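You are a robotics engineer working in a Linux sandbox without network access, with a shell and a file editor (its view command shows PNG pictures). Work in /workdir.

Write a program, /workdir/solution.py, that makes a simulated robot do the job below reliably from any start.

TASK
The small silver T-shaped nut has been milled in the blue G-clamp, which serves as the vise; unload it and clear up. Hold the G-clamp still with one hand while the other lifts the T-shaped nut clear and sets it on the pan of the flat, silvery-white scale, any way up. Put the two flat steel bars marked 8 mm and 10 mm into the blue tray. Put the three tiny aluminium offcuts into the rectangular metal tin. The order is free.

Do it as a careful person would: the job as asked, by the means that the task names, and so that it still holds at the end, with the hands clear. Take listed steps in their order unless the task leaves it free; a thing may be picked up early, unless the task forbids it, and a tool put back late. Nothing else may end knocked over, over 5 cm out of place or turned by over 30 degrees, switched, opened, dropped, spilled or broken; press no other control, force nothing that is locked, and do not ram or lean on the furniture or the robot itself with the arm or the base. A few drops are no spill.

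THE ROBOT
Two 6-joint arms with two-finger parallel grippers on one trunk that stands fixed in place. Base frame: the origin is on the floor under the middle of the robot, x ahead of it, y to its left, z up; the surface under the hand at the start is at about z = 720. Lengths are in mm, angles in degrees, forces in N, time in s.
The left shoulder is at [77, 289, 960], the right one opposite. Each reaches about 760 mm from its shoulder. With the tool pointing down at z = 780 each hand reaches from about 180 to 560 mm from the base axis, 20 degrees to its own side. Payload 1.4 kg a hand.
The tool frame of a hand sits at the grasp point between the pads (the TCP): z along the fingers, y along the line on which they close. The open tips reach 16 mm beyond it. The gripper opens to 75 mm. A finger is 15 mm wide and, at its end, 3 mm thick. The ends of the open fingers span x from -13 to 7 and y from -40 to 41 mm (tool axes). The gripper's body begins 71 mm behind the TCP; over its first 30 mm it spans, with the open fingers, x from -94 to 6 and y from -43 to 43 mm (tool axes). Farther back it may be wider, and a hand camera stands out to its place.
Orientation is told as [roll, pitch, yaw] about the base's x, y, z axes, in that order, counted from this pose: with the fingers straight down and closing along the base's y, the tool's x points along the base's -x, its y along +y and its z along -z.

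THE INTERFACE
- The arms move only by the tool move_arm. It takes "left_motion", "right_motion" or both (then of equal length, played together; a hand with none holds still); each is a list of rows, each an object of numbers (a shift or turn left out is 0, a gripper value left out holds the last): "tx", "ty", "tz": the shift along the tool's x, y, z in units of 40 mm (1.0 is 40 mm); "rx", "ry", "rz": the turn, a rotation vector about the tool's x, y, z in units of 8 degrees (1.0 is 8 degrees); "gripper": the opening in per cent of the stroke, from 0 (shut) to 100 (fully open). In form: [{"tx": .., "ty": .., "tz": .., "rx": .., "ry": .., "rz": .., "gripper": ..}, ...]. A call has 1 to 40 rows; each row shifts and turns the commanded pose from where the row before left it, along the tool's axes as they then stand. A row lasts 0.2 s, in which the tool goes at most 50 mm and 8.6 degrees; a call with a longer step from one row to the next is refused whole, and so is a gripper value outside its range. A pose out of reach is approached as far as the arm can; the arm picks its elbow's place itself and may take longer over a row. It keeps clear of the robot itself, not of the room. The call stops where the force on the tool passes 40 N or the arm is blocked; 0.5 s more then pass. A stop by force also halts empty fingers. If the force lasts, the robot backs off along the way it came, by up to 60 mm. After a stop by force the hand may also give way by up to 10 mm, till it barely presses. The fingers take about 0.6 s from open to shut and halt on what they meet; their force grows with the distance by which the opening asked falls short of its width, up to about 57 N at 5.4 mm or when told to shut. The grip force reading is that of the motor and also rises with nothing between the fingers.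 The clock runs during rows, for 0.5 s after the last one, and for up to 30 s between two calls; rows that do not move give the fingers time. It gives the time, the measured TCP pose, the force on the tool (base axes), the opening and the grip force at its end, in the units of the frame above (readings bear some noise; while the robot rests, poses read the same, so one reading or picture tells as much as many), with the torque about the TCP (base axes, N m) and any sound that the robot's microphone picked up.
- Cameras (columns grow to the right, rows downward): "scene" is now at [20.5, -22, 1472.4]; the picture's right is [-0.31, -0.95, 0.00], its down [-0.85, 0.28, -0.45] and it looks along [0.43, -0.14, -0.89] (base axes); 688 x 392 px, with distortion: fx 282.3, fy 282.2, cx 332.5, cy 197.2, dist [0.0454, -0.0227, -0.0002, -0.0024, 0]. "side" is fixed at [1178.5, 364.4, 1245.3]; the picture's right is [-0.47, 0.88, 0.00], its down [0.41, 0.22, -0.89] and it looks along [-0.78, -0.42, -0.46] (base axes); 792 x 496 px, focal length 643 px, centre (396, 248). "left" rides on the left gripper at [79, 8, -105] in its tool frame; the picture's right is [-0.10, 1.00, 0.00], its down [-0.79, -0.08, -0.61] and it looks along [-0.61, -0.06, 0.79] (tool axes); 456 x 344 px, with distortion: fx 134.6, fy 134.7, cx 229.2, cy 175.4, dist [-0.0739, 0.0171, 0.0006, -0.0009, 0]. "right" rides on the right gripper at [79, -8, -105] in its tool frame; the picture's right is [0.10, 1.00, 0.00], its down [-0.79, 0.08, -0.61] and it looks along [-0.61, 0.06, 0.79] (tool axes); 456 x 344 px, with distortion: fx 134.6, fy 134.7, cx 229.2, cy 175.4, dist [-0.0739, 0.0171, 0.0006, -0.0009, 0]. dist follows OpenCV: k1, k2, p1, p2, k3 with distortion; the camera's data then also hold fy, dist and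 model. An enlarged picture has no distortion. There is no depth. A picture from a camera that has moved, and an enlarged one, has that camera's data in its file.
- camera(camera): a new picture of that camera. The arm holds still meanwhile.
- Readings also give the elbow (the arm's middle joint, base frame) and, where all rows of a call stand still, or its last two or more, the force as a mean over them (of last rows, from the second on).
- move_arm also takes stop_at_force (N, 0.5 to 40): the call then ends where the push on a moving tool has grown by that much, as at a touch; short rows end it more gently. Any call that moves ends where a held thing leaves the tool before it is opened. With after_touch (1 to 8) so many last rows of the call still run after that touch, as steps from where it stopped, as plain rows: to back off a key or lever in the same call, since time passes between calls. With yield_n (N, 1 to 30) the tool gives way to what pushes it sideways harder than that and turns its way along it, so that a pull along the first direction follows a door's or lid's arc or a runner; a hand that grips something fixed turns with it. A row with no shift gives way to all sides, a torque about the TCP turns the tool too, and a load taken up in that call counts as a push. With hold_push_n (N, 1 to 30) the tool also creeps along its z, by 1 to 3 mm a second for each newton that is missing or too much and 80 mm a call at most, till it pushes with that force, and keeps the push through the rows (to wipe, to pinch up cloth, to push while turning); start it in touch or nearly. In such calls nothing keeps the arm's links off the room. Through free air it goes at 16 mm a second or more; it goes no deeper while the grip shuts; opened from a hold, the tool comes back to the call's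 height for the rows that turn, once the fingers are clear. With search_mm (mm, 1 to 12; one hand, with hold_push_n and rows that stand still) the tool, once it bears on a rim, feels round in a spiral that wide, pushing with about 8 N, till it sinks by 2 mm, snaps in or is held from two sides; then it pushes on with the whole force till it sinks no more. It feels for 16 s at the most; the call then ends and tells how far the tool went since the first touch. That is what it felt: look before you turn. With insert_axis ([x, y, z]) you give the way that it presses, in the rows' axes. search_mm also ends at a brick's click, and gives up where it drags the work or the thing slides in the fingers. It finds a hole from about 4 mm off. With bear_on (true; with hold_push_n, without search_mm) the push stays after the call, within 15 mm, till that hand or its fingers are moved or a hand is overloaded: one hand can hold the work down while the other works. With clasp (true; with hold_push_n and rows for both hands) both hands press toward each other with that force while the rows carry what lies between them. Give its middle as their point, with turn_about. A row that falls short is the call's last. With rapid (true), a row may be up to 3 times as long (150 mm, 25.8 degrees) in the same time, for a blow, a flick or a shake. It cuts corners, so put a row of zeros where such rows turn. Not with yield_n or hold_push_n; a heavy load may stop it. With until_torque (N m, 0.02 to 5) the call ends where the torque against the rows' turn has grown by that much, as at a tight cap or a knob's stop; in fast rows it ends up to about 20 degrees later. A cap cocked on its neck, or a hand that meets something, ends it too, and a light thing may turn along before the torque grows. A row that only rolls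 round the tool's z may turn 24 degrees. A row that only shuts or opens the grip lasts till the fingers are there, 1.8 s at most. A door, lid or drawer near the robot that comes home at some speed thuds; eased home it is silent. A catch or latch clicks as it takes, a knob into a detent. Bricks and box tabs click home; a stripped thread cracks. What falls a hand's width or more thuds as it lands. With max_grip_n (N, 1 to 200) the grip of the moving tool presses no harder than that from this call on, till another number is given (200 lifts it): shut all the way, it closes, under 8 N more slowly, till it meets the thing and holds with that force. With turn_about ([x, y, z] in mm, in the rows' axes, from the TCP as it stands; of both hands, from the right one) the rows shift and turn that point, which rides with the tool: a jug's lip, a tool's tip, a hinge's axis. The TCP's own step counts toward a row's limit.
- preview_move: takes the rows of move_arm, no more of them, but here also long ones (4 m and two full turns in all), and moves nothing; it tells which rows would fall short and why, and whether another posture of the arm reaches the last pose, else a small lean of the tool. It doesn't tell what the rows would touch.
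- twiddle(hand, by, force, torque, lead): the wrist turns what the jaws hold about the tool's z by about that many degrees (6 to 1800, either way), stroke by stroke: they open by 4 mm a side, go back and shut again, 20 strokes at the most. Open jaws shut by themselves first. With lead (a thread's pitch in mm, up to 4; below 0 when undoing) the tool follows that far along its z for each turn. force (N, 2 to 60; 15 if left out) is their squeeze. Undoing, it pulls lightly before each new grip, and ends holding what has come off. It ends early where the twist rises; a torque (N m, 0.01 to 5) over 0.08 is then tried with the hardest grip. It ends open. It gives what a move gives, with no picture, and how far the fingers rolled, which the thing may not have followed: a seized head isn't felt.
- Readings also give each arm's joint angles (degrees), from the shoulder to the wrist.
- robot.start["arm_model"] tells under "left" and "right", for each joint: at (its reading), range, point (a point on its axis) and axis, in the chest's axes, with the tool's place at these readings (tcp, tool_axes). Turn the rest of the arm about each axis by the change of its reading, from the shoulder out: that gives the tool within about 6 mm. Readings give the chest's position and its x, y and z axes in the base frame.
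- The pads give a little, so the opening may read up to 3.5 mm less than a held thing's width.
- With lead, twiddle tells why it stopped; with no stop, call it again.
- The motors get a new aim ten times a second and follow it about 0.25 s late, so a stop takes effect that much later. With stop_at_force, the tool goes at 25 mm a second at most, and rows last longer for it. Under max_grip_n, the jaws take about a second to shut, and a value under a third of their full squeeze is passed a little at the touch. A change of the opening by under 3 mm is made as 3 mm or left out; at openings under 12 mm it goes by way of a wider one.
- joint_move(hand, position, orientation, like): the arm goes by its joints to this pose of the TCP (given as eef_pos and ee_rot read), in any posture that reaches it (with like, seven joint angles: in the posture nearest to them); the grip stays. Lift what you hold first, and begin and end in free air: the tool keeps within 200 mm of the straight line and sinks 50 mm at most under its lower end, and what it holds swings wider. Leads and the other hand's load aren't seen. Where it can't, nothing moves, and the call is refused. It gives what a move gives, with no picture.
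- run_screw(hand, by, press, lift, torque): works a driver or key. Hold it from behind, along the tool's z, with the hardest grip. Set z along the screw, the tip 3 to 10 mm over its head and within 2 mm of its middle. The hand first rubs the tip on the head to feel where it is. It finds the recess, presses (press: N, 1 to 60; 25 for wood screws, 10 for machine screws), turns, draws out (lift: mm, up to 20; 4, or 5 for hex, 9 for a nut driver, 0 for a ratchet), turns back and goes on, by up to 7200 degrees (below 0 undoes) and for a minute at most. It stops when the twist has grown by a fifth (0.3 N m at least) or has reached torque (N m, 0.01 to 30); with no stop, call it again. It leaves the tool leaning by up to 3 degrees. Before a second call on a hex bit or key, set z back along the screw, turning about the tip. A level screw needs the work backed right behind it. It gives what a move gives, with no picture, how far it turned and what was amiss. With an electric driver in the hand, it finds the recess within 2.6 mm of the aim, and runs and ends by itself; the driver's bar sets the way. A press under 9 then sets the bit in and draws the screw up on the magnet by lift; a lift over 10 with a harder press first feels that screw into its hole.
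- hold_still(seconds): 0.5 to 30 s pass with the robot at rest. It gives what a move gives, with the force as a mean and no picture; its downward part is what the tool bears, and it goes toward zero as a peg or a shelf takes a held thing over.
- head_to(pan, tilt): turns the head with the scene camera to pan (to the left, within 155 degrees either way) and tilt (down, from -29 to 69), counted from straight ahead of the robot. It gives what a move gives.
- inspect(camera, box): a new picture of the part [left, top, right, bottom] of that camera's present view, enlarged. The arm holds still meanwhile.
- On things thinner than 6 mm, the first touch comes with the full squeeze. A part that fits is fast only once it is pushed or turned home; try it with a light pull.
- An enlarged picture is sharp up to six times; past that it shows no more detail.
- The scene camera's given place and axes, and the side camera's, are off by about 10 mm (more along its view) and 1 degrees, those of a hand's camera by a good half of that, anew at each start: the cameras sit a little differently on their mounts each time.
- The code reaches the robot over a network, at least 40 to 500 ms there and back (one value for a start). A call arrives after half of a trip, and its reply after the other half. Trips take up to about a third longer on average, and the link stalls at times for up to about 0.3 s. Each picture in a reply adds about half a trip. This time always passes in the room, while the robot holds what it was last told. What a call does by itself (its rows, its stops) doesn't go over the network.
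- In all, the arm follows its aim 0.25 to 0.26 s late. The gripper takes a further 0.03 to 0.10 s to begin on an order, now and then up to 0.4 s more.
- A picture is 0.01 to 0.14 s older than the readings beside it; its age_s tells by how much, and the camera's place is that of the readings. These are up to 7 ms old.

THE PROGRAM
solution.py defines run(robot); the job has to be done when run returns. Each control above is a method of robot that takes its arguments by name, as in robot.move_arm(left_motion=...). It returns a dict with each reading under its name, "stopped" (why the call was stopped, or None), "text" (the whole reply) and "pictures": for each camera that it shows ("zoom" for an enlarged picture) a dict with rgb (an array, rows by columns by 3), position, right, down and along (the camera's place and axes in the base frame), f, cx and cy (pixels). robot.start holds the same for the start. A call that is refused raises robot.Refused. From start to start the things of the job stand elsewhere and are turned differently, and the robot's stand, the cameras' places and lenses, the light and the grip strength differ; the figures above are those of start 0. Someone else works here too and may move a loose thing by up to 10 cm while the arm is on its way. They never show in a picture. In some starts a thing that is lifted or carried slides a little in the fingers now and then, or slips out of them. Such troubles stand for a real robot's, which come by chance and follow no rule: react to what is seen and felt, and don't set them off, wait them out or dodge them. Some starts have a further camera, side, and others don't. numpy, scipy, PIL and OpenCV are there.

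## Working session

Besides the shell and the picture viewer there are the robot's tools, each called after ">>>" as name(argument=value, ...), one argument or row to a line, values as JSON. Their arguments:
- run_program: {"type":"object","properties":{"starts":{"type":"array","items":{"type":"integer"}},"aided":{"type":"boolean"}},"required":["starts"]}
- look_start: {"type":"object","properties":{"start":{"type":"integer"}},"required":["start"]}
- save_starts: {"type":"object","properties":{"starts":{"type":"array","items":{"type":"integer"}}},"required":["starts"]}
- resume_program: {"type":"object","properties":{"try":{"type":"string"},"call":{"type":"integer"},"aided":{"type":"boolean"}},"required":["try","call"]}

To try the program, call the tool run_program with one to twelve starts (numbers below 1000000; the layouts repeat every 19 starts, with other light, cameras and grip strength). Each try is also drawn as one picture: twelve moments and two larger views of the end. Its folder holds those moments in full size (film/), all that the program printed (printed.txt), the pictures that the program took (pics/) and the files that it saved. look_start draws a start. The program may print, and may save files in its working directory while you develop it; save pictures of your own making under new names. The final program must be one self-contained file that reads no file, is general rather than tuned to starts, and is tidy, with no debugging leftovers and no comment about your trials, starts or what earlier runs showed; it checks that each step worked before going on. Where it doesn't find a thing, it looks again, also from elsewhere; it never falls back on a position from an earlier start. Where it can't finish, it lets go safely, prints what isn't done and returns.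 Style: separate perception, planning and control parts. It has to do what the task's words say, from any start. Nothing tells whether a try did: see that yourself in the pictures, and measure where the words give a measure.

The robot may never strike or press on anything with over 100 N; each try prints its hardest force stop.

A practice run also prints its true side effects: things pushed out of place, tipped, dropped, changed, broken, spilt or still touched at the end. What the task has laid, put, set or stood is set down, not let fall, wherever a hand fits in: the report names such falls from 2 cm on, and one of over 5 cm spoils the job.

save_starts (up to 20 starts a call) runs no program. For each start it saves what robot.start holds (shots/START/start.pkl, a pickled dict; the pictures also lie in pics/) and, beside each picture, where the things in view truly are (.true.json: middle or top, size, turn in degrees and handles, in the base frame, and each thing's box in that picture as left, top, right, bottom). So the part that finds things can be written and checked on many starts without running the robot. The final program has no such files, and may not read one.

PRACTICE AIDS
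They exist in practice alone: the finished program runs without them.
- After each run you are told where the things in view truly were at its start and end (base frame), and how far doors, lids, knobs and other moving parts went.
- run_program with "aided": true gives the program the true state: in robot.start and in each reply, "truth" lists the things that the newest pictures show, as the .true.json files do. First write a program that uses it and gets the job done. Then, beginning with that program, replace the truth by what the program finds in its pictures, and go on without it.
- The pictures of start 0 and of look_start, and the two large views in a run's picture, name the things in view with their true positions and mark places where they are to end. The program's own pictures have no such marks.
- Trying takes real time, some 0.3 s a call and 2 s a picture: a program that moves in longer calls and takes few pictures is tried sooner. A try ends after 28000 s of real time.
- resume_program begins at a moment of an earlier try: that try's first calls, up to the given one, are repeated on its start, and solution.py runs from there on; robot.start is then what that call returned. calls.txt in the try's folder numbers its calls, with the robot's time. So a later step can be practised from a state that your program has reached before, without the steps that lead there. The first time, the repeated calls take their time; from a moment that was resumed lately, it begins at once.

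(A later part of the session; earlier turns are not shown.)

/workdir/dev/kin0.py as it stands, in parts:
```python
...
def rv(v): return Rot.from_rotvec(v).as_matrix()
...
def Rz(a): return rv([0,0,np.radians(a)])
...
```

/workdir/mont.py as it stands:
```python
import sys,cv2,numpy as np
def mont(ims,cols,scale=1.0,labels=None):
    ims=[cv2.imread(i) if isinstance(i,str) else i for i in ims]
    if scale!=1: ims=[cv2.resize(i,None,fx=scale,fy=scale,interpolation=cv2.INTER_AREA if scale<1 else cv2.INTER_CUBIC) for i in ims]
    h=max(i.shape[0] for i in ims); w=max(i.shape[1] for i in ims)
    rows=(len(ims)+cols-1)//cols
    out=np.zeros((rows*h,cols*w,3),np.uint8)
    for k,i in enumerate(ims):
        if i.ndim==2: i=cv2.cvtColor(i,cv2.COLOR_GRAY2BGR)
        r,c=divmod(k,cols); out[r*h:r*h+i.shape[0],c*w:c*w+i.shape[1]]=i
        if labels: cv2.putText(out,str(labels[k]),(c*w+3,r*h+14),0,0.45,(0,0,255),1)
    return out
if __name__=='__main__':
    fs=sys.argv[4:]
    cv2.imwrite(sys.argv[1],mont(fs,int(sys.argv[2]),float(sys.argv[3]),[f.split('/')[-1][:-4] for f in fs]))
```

>>> run_program(
  starts=[0],
  aided=true,
)

```text
start 0: the program ran to its end; ended at 96 s after 74 calls; force stops 0; side effects: none; picture: runs/004_start0/film.png
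truly, at the start (base frame, mm): g clamp middle [550.0, -82.0, 733.0], turned 0.0 degrees; t-slot nut middle [602.0, -95.0, 729.0], turned -90.0 degrees; parts scale pan top [510.0, -414.0, 738.0], turned 0.0 degrees; steel parallel middle [402.0, 53.0, 725.0], turned -115.0 degrees; hardware tray middle [460.0, -247.0, 735.0], turned 0.0 degrees; steel parallel middle [597.0, -236.0, 724.0], turned -91.0 degrees; aluminium offcut middle [643.0, 269.0, 726.0], turned -75.0 degrees; offcut tin middle [539.0, 296.0, 745.0], turned 100.0 degrees; aluminium offcut middle [547.0, 82.0, 726.0], turned -79.0 degrees; aluminium offcut middle [591.0, 15.0, 726.0], turned 165.0 degrees; parts scale middle [510.0, -432.0, 729.0], turned 0.0 degrees; spanner middle [710.0, -182.0, 725.0], turned -78.0 degrees; parts scale tare button middle [565.0, -518.0, 739.0], slid to -0.0 (shut 0.0, open 2.0)
truly, at the end (base frame, mm): g clamp middle [550.0, -82.0, 733.0], turned 0.0 degrees; t-slot nut middle [602.0, -95.0, 729.0], turned -90.0 degrees; parts scale pan top [510.0, -414.0, 738.0], turned 0.0 degrees; steel parallel middle [402.0, 53.0, 725.0], turned -115.0 degrees; hardware tray middle [460.0, -247.0, 735.0], turned 0.0 degrees; steel parallel middle [597.0, -236.0, 724.0], turned -91.0 degrees; aluminium offcut middle [643.0, 269.0, 726.0], turned -75.0 degrees; offcut tin middle [539.0, 296.0, 745.0], turned 100.0 degrees; aluminium offcut middle [547.0, 82.0, 726.0], turned -79.0 degrees; aluminium offcut middle [591.0, 15.0, 726.0], turned 165.0 degrees
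truly, parts that move: parts scale tare button slides from 0 (shut) to 2 (open) mm: -0 at the start, -0 to -0 on the way, -0 at the end
[550.  50. 820.] err [2.4 0.2 5.8] [-0.5 -0.6 -0.1] F [-5.5, 3.0, 0.1] q [27.0, 51.0, 0.0, 69.1, 29.1, 90.8, 1.7] op 75.0 None [('left_mean force', [-5.8, 3.52, 0.21]), ('right_mean force', [0.24, 1.02, -0.73])]
left t 59.1 cmd [500. -80. 820.] err [ 0.6 -0.7  6.4] [-0.5 -0.3 -0.2] F [-10.4, 11.7, -0.5] q [42.1, 60.8, 0.0, 50.3, 39.3, 98.1, 14.8] op 75.0 None []
left t 61.0 cmd [500. -80. 820.] err [ 1.  -0.9  6.6] [-0.6 -0.4 -0.3] F [-6.2, 6.2, 0.2] q [42.0, 60.9, 0.0, 50.2, 39.3, 98.1, 14.8] op 75.0 None [('left_mean force', [-6.04, 5.65, -0.2]), ('right_mean force', [0.58, 1.06, -0.41])]
left t 64.9 cmd [420.  50. 800.] err [ 0.5 -0.5 -5.3] [ 0.6  0.2 -0. ] F [9.5, -7.3, -1.6] q [34.5, 57.3, 0.0, 62.0, 61.2, 90.4, 4.5] op 75.0 None []
left t 66.8 cmd [420.  50. 800.] err [ 0.1 -0.1 -5.6] [0.7 0.3 0.1] F [5.4, -3.6, -1.5] q [34.5, 57.3, 0.0, 62.1, 61.2, 90.4, 4.5] op 75.0 None [('left_mean force', [4.83, -3.9, -1.05]), ('right_mean force', [0.1, 0.62, -0.15])]
left t 72.2 cmd [420.  50. 800.] err [-0.5  2.3 -4.7] [0.5 0.6 0.8] F [4.9, -4.1, -1.2] q [40.1, 48.6, 0.0, 78.3, 53.9, 90.0, -74.1] op 75.0 None []
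left t 74.0 cmd [420.  50. 800.] err [-0.7  2.4 -4.8] [0.5 0.6 0.8] F [5.1, -3.2, -2.0] q [40.1, 48.6, 0.0, 78.3, 54.0, 90.0, -74.1] op 75.0 None [('left_mean force', [4.35, -2.97, -1.42]), ('right_mean force', [0.34, 0.72, -0.56])]
left t 78.8 cmd [300.  50. 820.] err [ 0.8  1.7 -2. ] [0.4 0.5 0.1] F [3.8, -2.9, -1.6] q [45.2, 34.8, 0.0, 97.2, 48.7, 89.9, 5.3] op 75.0 None []
left t 80.6 cmd [300.  50. 820.] err [ 0.7  1.9 -2.1] [0.5 0.6 0.1] F [3.8, -2.4, -0.9] q [45.2, 34.8, 0.0, 97.2, 48.7, 89.9, 5.3] op 75.0 None [('left_mean force', [3.4, -2.47, -0.81]), ('right_mean force', [0.23, 0.96, -0.24])]
left t 85.6 cmd [600. 200. 820.] err [-1.7 -2.1  3.8] [ 0.4 -0.2 -0.2] F [-7.4, 1.1, 1.8] q [10.9, 46.7, 0.0, 79.4, 18.8, 90.7, 0.4] op 75.0 None []
left t 87.6 cmd [600. 200. 820.] err [-1.6 -1.6  4.1] [ 0.4 -0.3 -0.1] F [-4.4, 0.3, 1.4] q [10.9, 46.6, 0.0, 79.4, 18.8, 90.8, 0.4] op 75.0 None [('left_mean force', [-4.72, 0.45, 0.74]), ('right_mean force', [0.32, 0.63, -0.28])]
left t 92.2 cmd [350. 150. 950.] err [ 1.4  1.4 -1.9] [ 0.6  0.2 -0. ] F [0.4, 0.4, -0.7] q [24.1, 21.6, 0.0, 86.1, 72.7, 90.5, 24.1] op 75.0 None []
left t 94.1 cmd [350. 150. 950.] err [ 1.4  1.4 -1.8] [ 0.6  0.2 -0.1] F [2.5, 0.1, -0.3] q [24.1, 21.5, 0.0, 86.2, 72.7, 90.5, 24.1] op 75.0 None [('left_mean force', [1.99, -0.25, -0.24]), ('right_mean force', [0.25, 0.51, -0.2])]
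```

```bash
cd /workdir; d=$(ls -d runs/*|tail -1); echo $d; cat $d/printed.txt; ls $d/pics | grep png | tr '\n' ' '
```

```text
runs/004_start0
left t 3.2 cmd [ 250.  450. 1000.] err [-1.1 -1.6 -0.4] [ 0.4 -0.1 -0.1] F [-1.9, -3.2, -2.6] q [-39.1, 2.4, 0.0, 97.6, 79.7, 90.2, 5.8] op 75.0 None []
left t 5.7 cmd [  60.  560. 1000.] err [-0.8 -0.2  0.1] [ 0.3  0.1 -0.1] F [0.8, -3.3, -2.6] q [-90.1, 6.7, 0.0, 92.9, 80.1, 90.1, -0.2] op 75.0 None []
right t 8.6 cmd [ 250. -450. 1000.] err [-1.9  0.  -1.2] [-0.4 -0.3 -0.1] F [-0.8, 0.7, -1.5] q [-39.5, 2.3, 0.0, 97.9, 79.3, 90.2, 5.6] op 75.0 None []
right t 11.1 cmd [  60. -560. 1000.] err [0.7 3.  0.2] [-0.1  0.2  0.2] F [0.5, 1.4, -1.2] q [-89.7, 6.3, 0.0, 93.3, 80.2, 90.2, 0.1] op 75.0 None []
left t 19.8 cmd [ 250.  450. 1000.] err [-2.6 -1.3  0. ] [-0.1 -0.1  0.2] F [-5.0, -2.0, -3.2] q [-39.6, 2.4, 0.0, 97.6, 79.9, 89.8, 5.7] op 75.0 None []
left t 22.8 cmd [350. 150. 950.] err [-1.8 -0.2  1.7] [-0.2 -0.1  0.4] F [-6.5, 5.6, -2.2] q [24.2, 20.3, 0.0, 87.0, 72.5, 89.9, 24.6] op 75.0 None []
left t 24.8 cmd [350. 150. 950.] err [-1.6 -0.4  1.7] [-0.3 -0.2  0.4] F [-3.4, 3.0, -1.1] q [24.2, 20.3, 0.0, 87.0, 72.4, 89.8, 24.6] op 75.0 None [('left_mean force', [-3.85, 2.47, -1.55]), ('right_mean force', [0.68, 1.31, -0.88])]
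left t 28.4 cmd [450. 150. 880.] err [-0.6 -2.2  3.8] [-0.2 -0.6  0.4] F [-9.8, 2.6, -1.1] q [21.7, 45.4, 0.0, 63.1, 70.9, 90.0, -2.9] op 75.0 None []
left t 30.2 cmd [450. 150. 880.] err [-0.4 -2.2  3.9] [-0.2 -0.7  0.4] F [-6.4, 2.6, -0.5] q [21.7, 45.4, 0.0, 63.1, 70.8, 90.0, -2.9] op 75.0 None [('left_mean force', [-6.17, 2.02, -0.9]), ('right_mean force', [0.44, 1.26, -0.63])]
left t 34.2 cmd [450. 150. 880.] err [-0.1  1.8 -4.6] [0.3 0.8 0.6] F [11.2, -3.2, -0.2] q [24.6, 44.0, 0.0, 67.6, 69.2, 89.9, -39.7] op 75.0 None []
left t 36.1 cmd [450. 150. 880.] err [-1.   1.8 -4.5] [0.3 0.8 0.6] F [5.8, -2.7, 0.2] q [24.6, 43.9, 0.0, 67.9, 69.0, 89.9, -39.7] op 75.0 None [('left_mean force', [5.67, -2.1, 0.07]), ('right_mean force', [0.44, 1.4, -0.69])]
left t 41.5 cmd [450. 150. 880.] err [-1.5 -1.1 -4. ] [ 0.1  0.6 -0.3] F [8.0, -2.2, 0.5] q [17.2, 43.3, 0.0, 68.7, 68.5, 89.9, 41.8] op 75.0 None []
left t 43.4 cmd [450. 150. 880.] err [-1.7 -1.  -4.1] [ 0.1  0.6 -0.4] F [5.3, -3.4, -0.3] q [17.2, 43.3, 0.0, 68.7, 68.5, 89.9, 41.8] op 75.0 None [('left_mean force', [5.49, -2.43, 0.21]), ('right_mean force', [0.79, 1.33, -0.52])]
left t 47.9 cmd [450. 150. 880.] err [ 1.2  0.8 -2.6] [0.3 0.6 0.6] F [7.5, -1.9, -1.0] q [20.5, 19.5, 0.0, 107.7, 23.6, 88.1, -3.4] op 75.0 None []
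left t 49.8 cmd [450. 150. 880.] err [ 0.8  0.7 -3.1] [0.3 0.7 0.5] F [3.9, -1.7, -0.4] q [20.5, 19.5, 0.0, 107.9, 23.5, 88.1, -3.4] op 75.0 None [('left_mean force', [3.73, -0.96, -0.24]), ('right_mean force', [0.29, 0.85, -0.58])]
left t 53.6 cmd [550.  50. 820.] err [1.9 1.  5.8] [-0.5 -0.6 -0.1] F [-11.5, 6.3, 0.3] q [27.0, 50.9, 0.0, 69.4, 29.0, 90.8, 1.7] op 75.0 None []
left t 55.5 cmd [550.  50. 820.] err [2.4 0.2 5.8] [-0.5 -0.6 -0.1] F [-5.5, 3.0, 0.1] q [27.0, 51.0, 0.0, 69.1, 29.1, 90.8, 1.7] op 75.0 None [('left_mean force', [-5.8, 3.52, 0.21]), ('right_mean force', [0.24, 1.02, -0.73])]
left t 59.1 cmd [500. -80. 820.] err [ 0.6 -0.7  6.4] [-0.5 -0.3 -0.2] F [-10.4, 11.7, -0.5] q [42.1, 60.8, 0.0, 50.3, 39.3, 98.1, 14.8] op 75.0 None []
left t 61.0 cmd [500. -80. 820.] err [ 1.  -0.9  6.6] [-0.6 -0.4 -0.3] F [-6.2, 6.2, 0.2] q [42.0, 60.9, 0.0, 50.2, 39.3, 98.1, 14.8] op 75.0 None [('left_mean force', [-6.04, 5.65, -0.2]), ('right_mean force', [0.58, 1.06, -0.41])]
left t 64.9 cmd [420.  50. 800.] err [ 0.5 -0.5 -5.3] [ 0.6  0.2 -0. ] F [9.5, -7.3, -1.6] q [34.5, 57.3, 0.0, 62.0, 61.2, 90.4, 4.5] op 75.0 None []
left t 66.8 cmd [420.  50. 800.] err [ 0.1 -0.1 -5.6] [0.7 0.3 0.1] F [5.4, -3.6, -1.5] q [34.5, 57.3, 0.0, 62.1, 61.2, 90.4, 4.5] op 75.0 None [('left_mean force', [4.83, -3.9, -1.05]), ('right_mean force', [0.1, 0.62, -0.15])]
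left t 72.2 cmd [420.  50. 800.] err [-0.5  2.3 -4.7] [0.5 0.6 0.8] F [4.9, -4.1, -1.2] q [40.1, 48.6, 0.0, 78.3, 53.9, 90.0, -74.1] op 75.0 None []
left t 74.0 cmd [420.  50. 800.] err [-0.7  2.4 -4.8] [0.5 0.6 0.8] F [5.1, -3.2, -2.0] q [40.1, 48.6, 0.0, 78.3, 54.0, 90.0, -74.1] op 75.0 None [('left_mean force', [4.35, -2.97, -1.42]), ('right_mean force', [0.34, 0.72, -0.56])]
left t 78.8 cmd [300.  50. 820.] err [ 0.8  1.7 -2. ] [0.4 0.5 0.1] F [3.8, -2.9, -1.6] q [45.2, 34.8, 0.0, 97.2, 48.7, 89.9, 5.3] op 75.0 None []
left t 80.6 cmd [300.  50. 820.] err [ 0.7  1.9 -2.1] [0.5 0.6 0.1] F [3.8, -2.4, -0.9] q [45.2, 34.8, 0.0, 97.2, 48.7, 89.9, 5.3] op 75.0 None [('left_mean force', [3.4, -2.47, -0.81]), ('right_mean force', [0.23, 0.96, -0.24])]
left t 85.6 cmd [600. 200. 820.] err [-1.7 -2.1  3.8] [ 0.4 -0.2 -0.2] F [-7.4, 1.1, 1.8] q [10.9, 46.7, 0.0, 79.4, 18.8, 90.7, 0.4] op 75.0 None []
left t 87.6 cmd [600. 200. 820.] err [-1.6 -1.6  4.1] [ 0.4 -0.3 -0.1] F [-4.4, 0.3, 1.4] q [10.9, 46.6, 0.0, 79.4, 18.8, 90.8, 0.4] op 75.0 None [('left_mean force', [-4.72, 0.45, 0.74]), ('right_mean force', [0.32, 0.63, -0.28])]
left t 92.2 cmd [350. 150. 950.] err [ 1.4  1.4 -1.9] [ 0.6  0.2 -0. ] F [0.4, 0.4, -0.7] q [24.1, 21.6, 0.0, 86.1, 72.7, 90.5, 24.1] op 75.0 None []
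left t 94.1 cmd [350. 150. 950.] err [ 1.4  1.4 -1.8] [ 0.6  0.2 -0.1] F [2.5, 0.1, -0.3] q [24.1, 21.5, 0.0, 86.2, 72.7, 90.5, 24.1] op 75.0 None [('left_mean force', [1.99, -0.25, -0.24]), ('right_mean force', [0.25, 0.51, -0.2])]
000_left.png 000_right.png 000_scene.png 000_side.png 008_scene.png 009_zoom.png 010_zoom.png 011_zoom.png 012_zoom.png 013_zoom.png 014_zoom.png 015_zoom.png 020_left.png 022_zoom.png 023_zoom.png 027_left.png 028_zoom.png 029_zoom.png 033_left.png 034_zoom.png 035_zoom.png 039_left.png 040_zoom.png 041_zoom.png 045_left.png 046_zoom.png 047_zoom.png 051_left.png 052_zoom.png 053_zoom.png 057_left.png 058_zoom.png 059_zoom.png 063_left.png 064_zoom.png 065_zoom.png 069_left.png 070_zoom.png 071_zoom.png 075_left.png 076_zoom.png 077_zoom.png 081_left.png 082_zoom.png 083_zoom.png 087_left.png 088_zoom.png 089_zoom.png 
```

```bash
cd /workdir; P=runs/004_start0/pics; python3 mont.py v/a.png 2 1 $P/008_scene.png $P/009_zoom.png $P/01[0-5]_zoom.png; python3 mont.py v/b.png 4 1 $P/0{20,27,33,39,45,51,57,63,69,75,81,87}_left.png; python3 mont.py v/c.png 3 0.8 $P/0{23,29,35,41,47,53,65,71,83}_zoom.png
```

```text
(no output)
```

View /workdir/v/a.png

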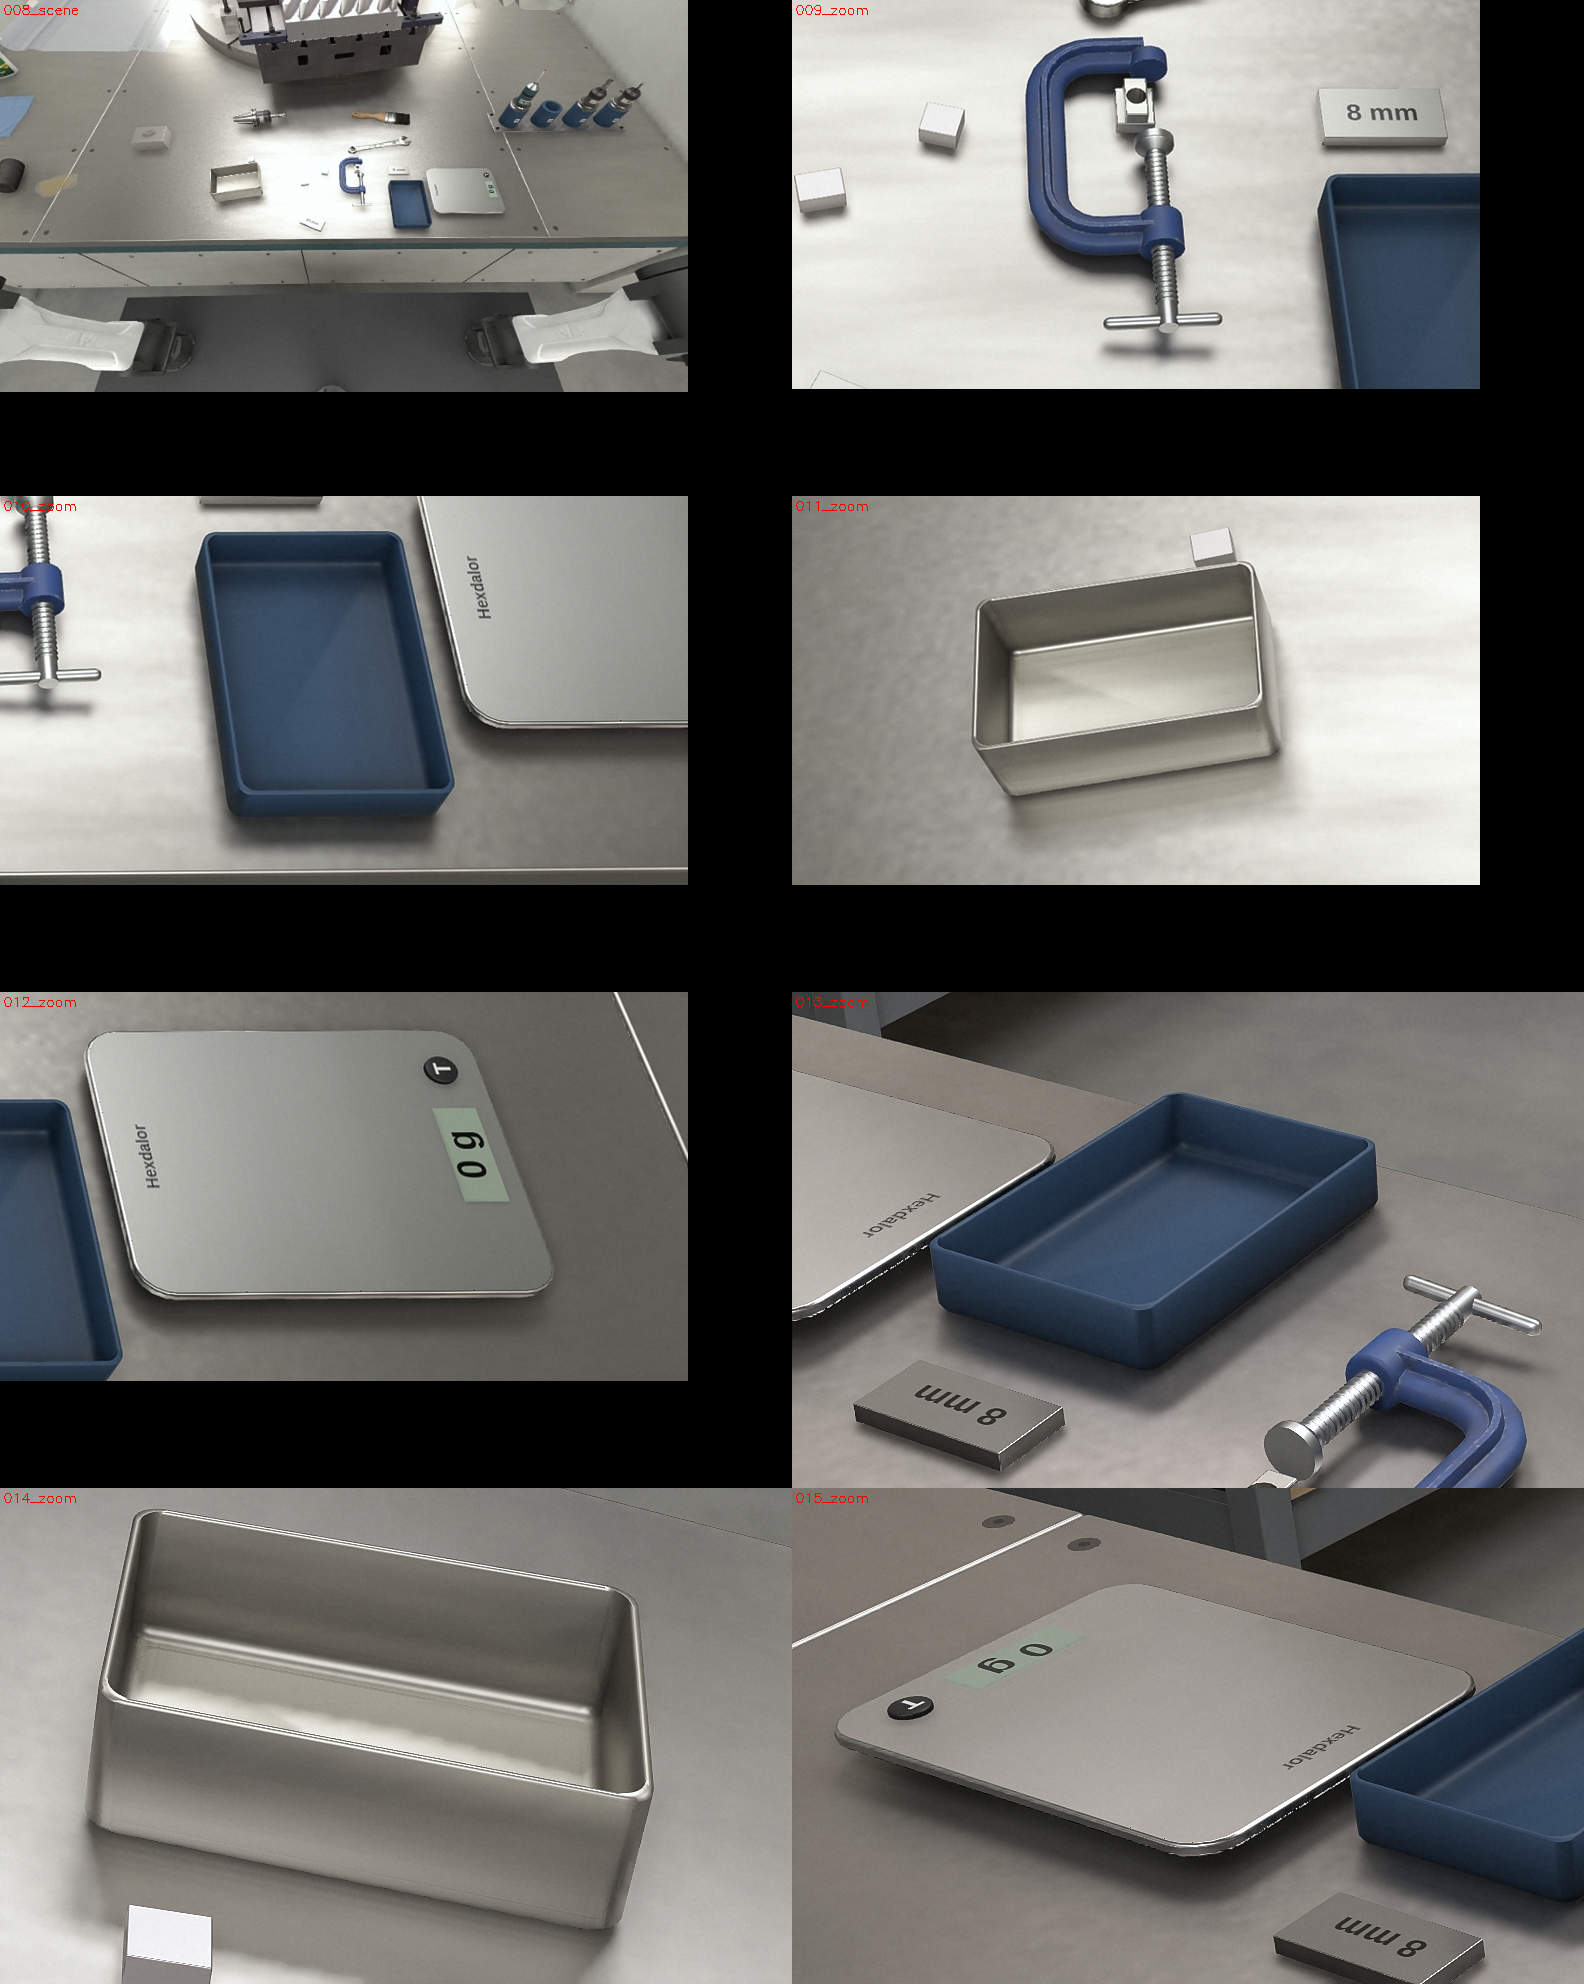

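View /workdir/v/b.png

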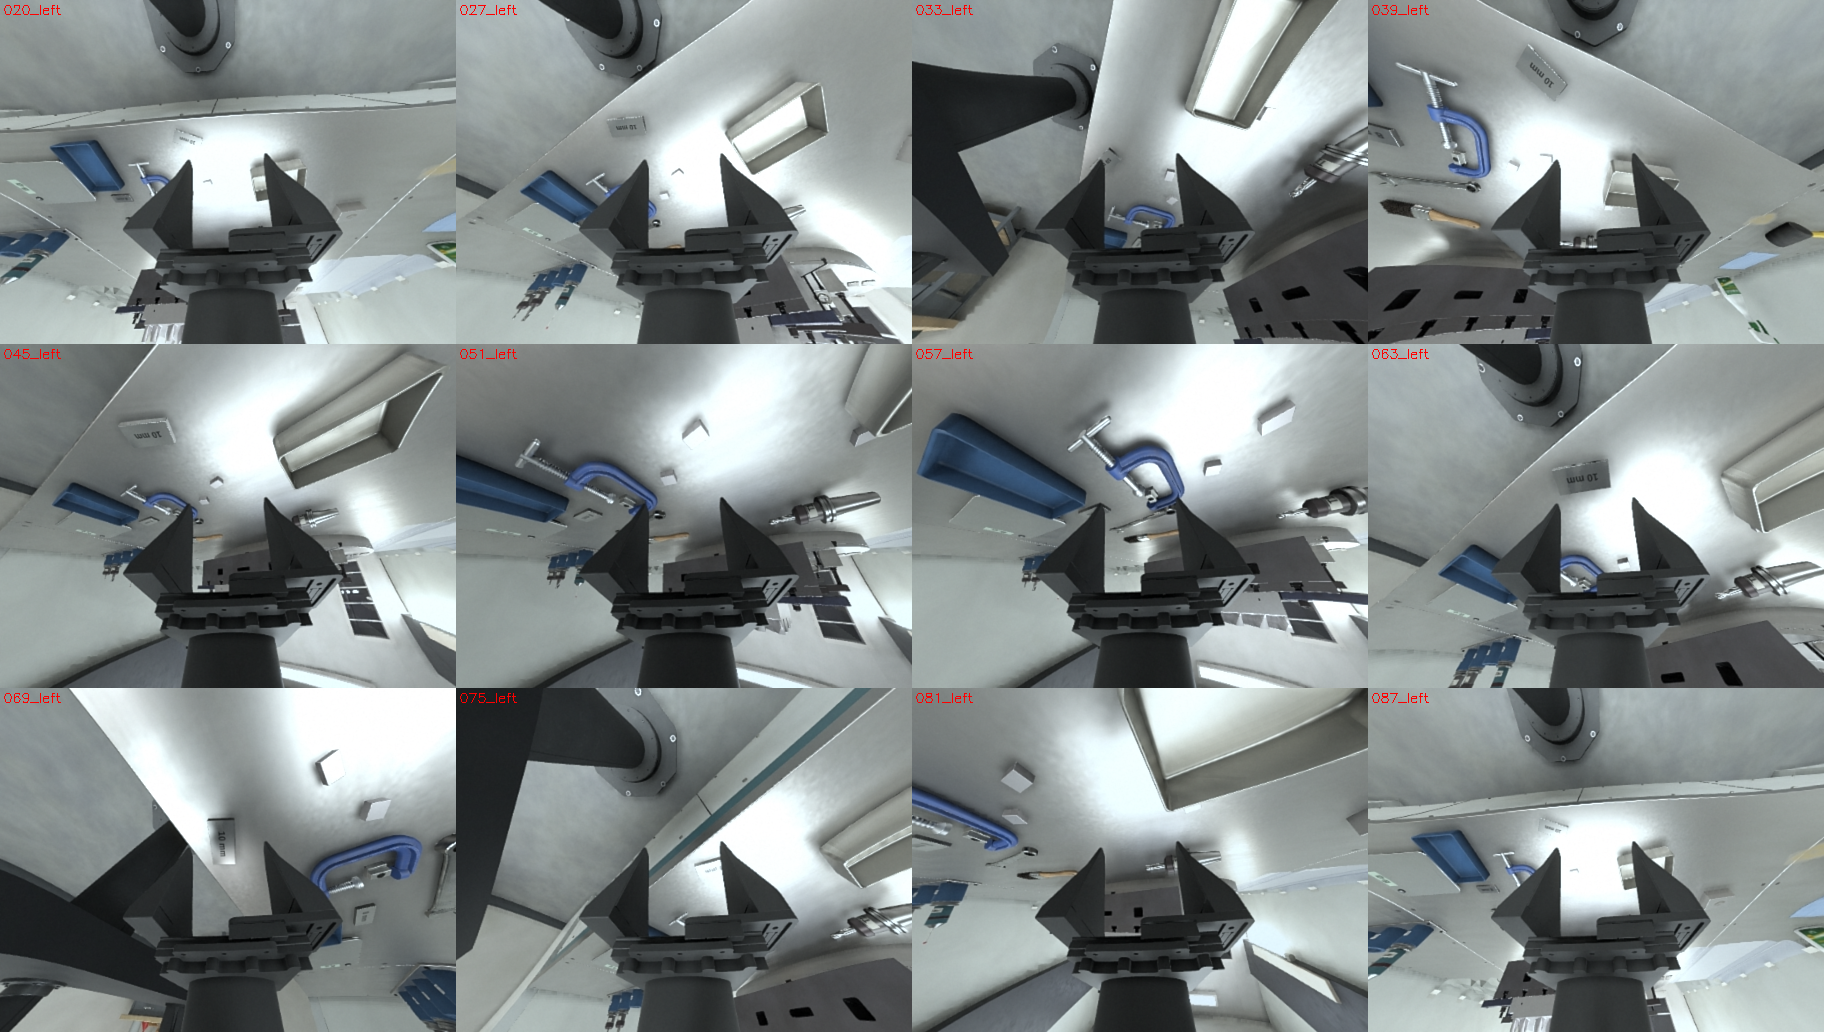

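View /workdir/v/c.png

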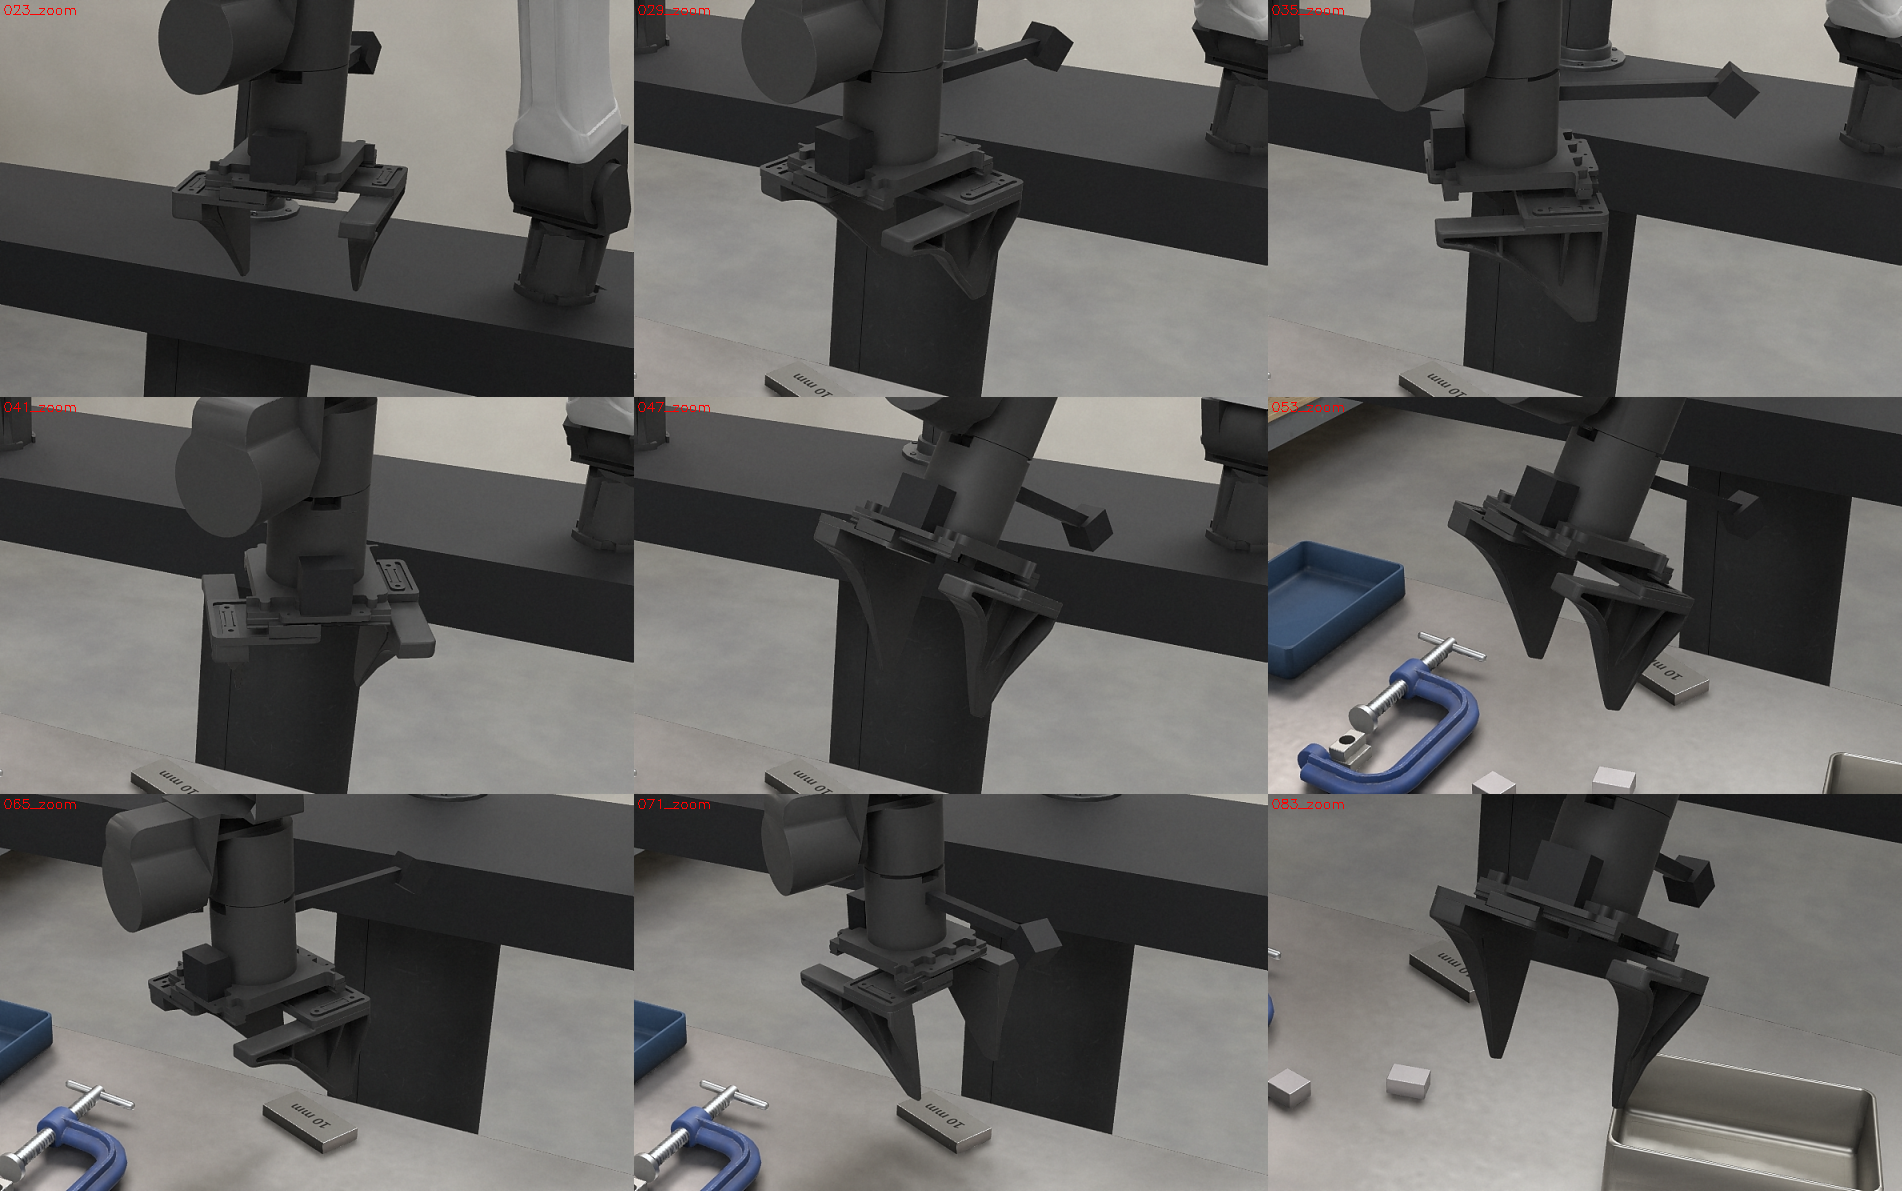

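```bash
cd /workdir; cat > dev/ef.py <<'E'
import numpy as np, cv2, pickle, sys
sys.path.insert(0,'/workdir/dev');sys.path.insert(0,'/workdir')
from kin0 import *
from mont import mont
from scipy import ndimage as ni
np.set_printoptions(precision=2,suppress=True,linewidth=170)
class Cam:
    def __init__(s,d):
        s.rgb=d['rgb'];s.p=np.array(d['position'],float)
        s.R=Rot.from_matrix(np.array([d['right'],d['down'],d['along']]).T).as_matrix()
        s.f=np.array([d['f'],d.get('fy',d['f'])]);s.c=np.array([d['cx'],d['cy']]);s.k=np.array(d.get('dist',np.zeros(5)),float)
        s.g=cv2.GaussianBlur(np.sqrt(s.rgb.astype(np.float32)+10),(0,0),0.8)
    def px(s,X):
        z=np.maximum(X[...,2],1e-3);x=X[...,0]/z;y=X[...,1]/z;r=np.minimum(x*x+y*y,9);k=s.k
        a=1+k[0]*r+k[1]*r*r
        return np.stack([x*a+2*k[2]*x*y+k[3]*(r+2*x*x),y*a+k[2]*(r+2*y*y)+2*k[3]*x*y],-1)*s.f+s.c
    def proj(s,P): return s.px((P-s.p)@s.R)
    def rect(s,x0,x1,y0,y1,z,res):
        X,Y=np.meshgrid(np.arange(x1,x0,-res),np.arange(y1,y0,-res),indexing='ij')
        uv=s.proj(np.stack([X,Y,np.full_like(X,z)],-1)).astype(np.float32)
        return cv2.remap(s.rgb,uv[...,0],uv[...,1],cv2.INTER_CUBIC)
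def rrect(a,b,r,z,step):
    P=[];N=[]
    for k in range(4):
        c,s_=np.cos(k*np.pi/2),np.sin(k*np.pi/2);n=np.array([c,s_,0]);t=np.array([-s_,c,0])
        d,l=(a/2,b/2) if k%2==0 else (b/2,a/2)
        m=max(2,int(2*(l-r)/step))
        for u in (np.arange(m)+.5)/m*2*(l-r)-(l-r): P.append(n*d+t*u+[0,0,z]);N.append(n)
        m=int(r*1.57/step)
        for u in (np.arange(m)+.5)/max(m,1)*np.pi/2:
            nn=n*np.cos(u)+t*np.sin(u);P.append(n*(d-r)+t*(l-r)+nn*r+[0,0,z]);N.append(nn)
    P=np.array(P);N=np.array(N);return P,np.cross([0,0,1],N),N
def model(t):
    a,b,h=t['size'];n=t['name'];up=np.array([0,0,1.])
    r={'hardware tray':9,'offcut tin':9,'parts scale':22}.get(n,0);step=6 if r else 3
    P,T,N=rrect(a,b,r,h,step);out=[(P,T,N*0+up)]
    if n!='parts scale':
        P,T,N=rrect(a,b,r,0,step);out.append((P,T,N))
    P,T,N=[np.vstack(x) for x in zip(*out)];R=Rz(t['yaw'])
    return P@R.T+[t['centre'][0],t['centre'][1],720],T@R.T,N@R.T
def world(truth):
    ms=[model(t) for t in truth if t['name'] in('hardware tray','offcut tin','parts scale','steel parallel','aluminium offcut')]
    return [np.vstack(x) for x in zip(*ms)]
def measure(c,P,T,N,r,mask=None):
    uv=c.proj(P);d=c.proj(P+T*.5)-uv;d/=np.linalg.norm(d,axis=1,keepdims=True)+1e-9;n=d[:,::-1]*[1,-1]
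    H,W=c.g.shape[:2]
    ok=(((c.p-P)*N).sum(1)>0)&((P-c.p)@c.R[:,2]>20)&(uv[:,0]>3)&(uv[:,0]<W-4)&(uv[:,1]>3)&(uv[:,1]<H-4)
    if mask is not None: ok&=~mask[np.clip(uv[:,1],0,H-1).astype(int),np.clip(uv[:,0],0,W-1).astype(int)]
    o=np.arange(-r-1,r+1.01,.5);S=0
    for tt in(-1.5,0,1.5):
        q=(uv[:,None]+n[:,None]*o[None,:,None]+d[:,None]*tt).astype(np.float32)
        S=S+cv2.remap(c.g,q[...,0],q[...,1],cv2.INTER_LINEAR,borderMode=cv2.BORDER_REPLICATE)/3
    G=np.linalg.norm(S[:,2:]-S[:,:-2],axis=2);o=o[1:-1]
    Gs=G/(G+.6)*np.exp(-.5*(o/r/1.2)**2);i=Gs[:,1:-1].argmax(1)+1;j=np.arange(len(P))
    a,b,cc=G[j,i-1],G[j,i],G[j,i+1]
    off=o[i]+np.clip(.25*(a-cc)/np.minimum(a-2*b+cc,-1e-6),-.5,.5)
    ok&=b>.12
    return ok,uv+n*off[:,None],n,off,b
def fitcam(cs,W,rs,masks=None,sp=30,sr=.1,x0=None):
    P,T,N=W;base=[(c.p.copy(),c.R.copy()) for c in cs];x=np.zeros(6) if x0 is None else x0.copy()
    def setx(x):
        for c,(p,R) in zip(cs,base): c.p=p+x[:3];c.R=rv(x[3:])@R
    for r in rs:
        setx(x);ms=[measure(c,P,T,N,r,None if masks is None else masks[i]) for i,c in enumerate(cs)]
        def res(x):
            setx(x);return np.concatenate([((c.proj(P[m[0]])-m[1][m[0]])*m[2][m[0]]).sum(1) for c,m in zip(cs,ms)])
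        for it in range(4):
            e=res(x);J=np.stack([(res(x+np.eye(6)[k]*h)-e)/h for k,h in enumerate([.01]*3+[1e-5]*3)],1)
            w=1/(1+(e/(r/4+.3))**2)/2;L=np.diag([1/sp**2]*3+[1/sr**2]*3)
            x=x-np.linalg.solve(J.T@(J*w[:,None])+L,J.T@(w*e)+L@x)
    e=res(x);return x,(np.abs(e)<1).sum(),len(e)
def draw(c,W,s=1):
    im=cv2.resize(c.rgb[...,::-1],None,fx=s,fy=s,interpolation=cv2.INTER_CUBIC);P,T,N=W
    ok=(((c.p-P)*N).sum(1)>0)&((P-c.p)@c.R[:,2]>20)
    for u in c.proj(P[ok]):
        if np.abs(u).max()<5000: cv2.circle(im,tuple(np.round(((u+.5)*s-.5)*8).astype(int)),6,(0,0,255),-1,cv2.LINE_AA,3)
    return im
E
cat > dev/t1.py <<'E'
from ef import *
L=pickle.load(open('runs/004_start0/log.pkl','rb'));truth=L[0][2]['truth'];W=world(truth)
z=[(k['camera'],Cam(r['pictures']['zoom'])) for n,k,r in L if n=='inspect']
sc=[c for n,c in z if n=='scene'];sd=[c for n,c in z if n=='side'][:3]
for cs in(sc,sd):
    x,a,b=fitcam(cs,W,[40,40,30,30,20,20,10,10,5,5,3,2]);print(x[:3],np.degrees(x[3:]),a,b)
cv2.imwrite('v/a.png',mont([draw(c,W) for c in sc+sd],2))
pickle.dump((sc,sd),open('dev/cal0.pkl','wb'))
E
python3 dev/t1.py
```

```text
[-9.84  9.06 23.85] [-0.74  0.85 -0.8 ] 528 744
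[ 6.56  4.81 -2.29] [ 0.3   0.11 -0.45] 484 675
```

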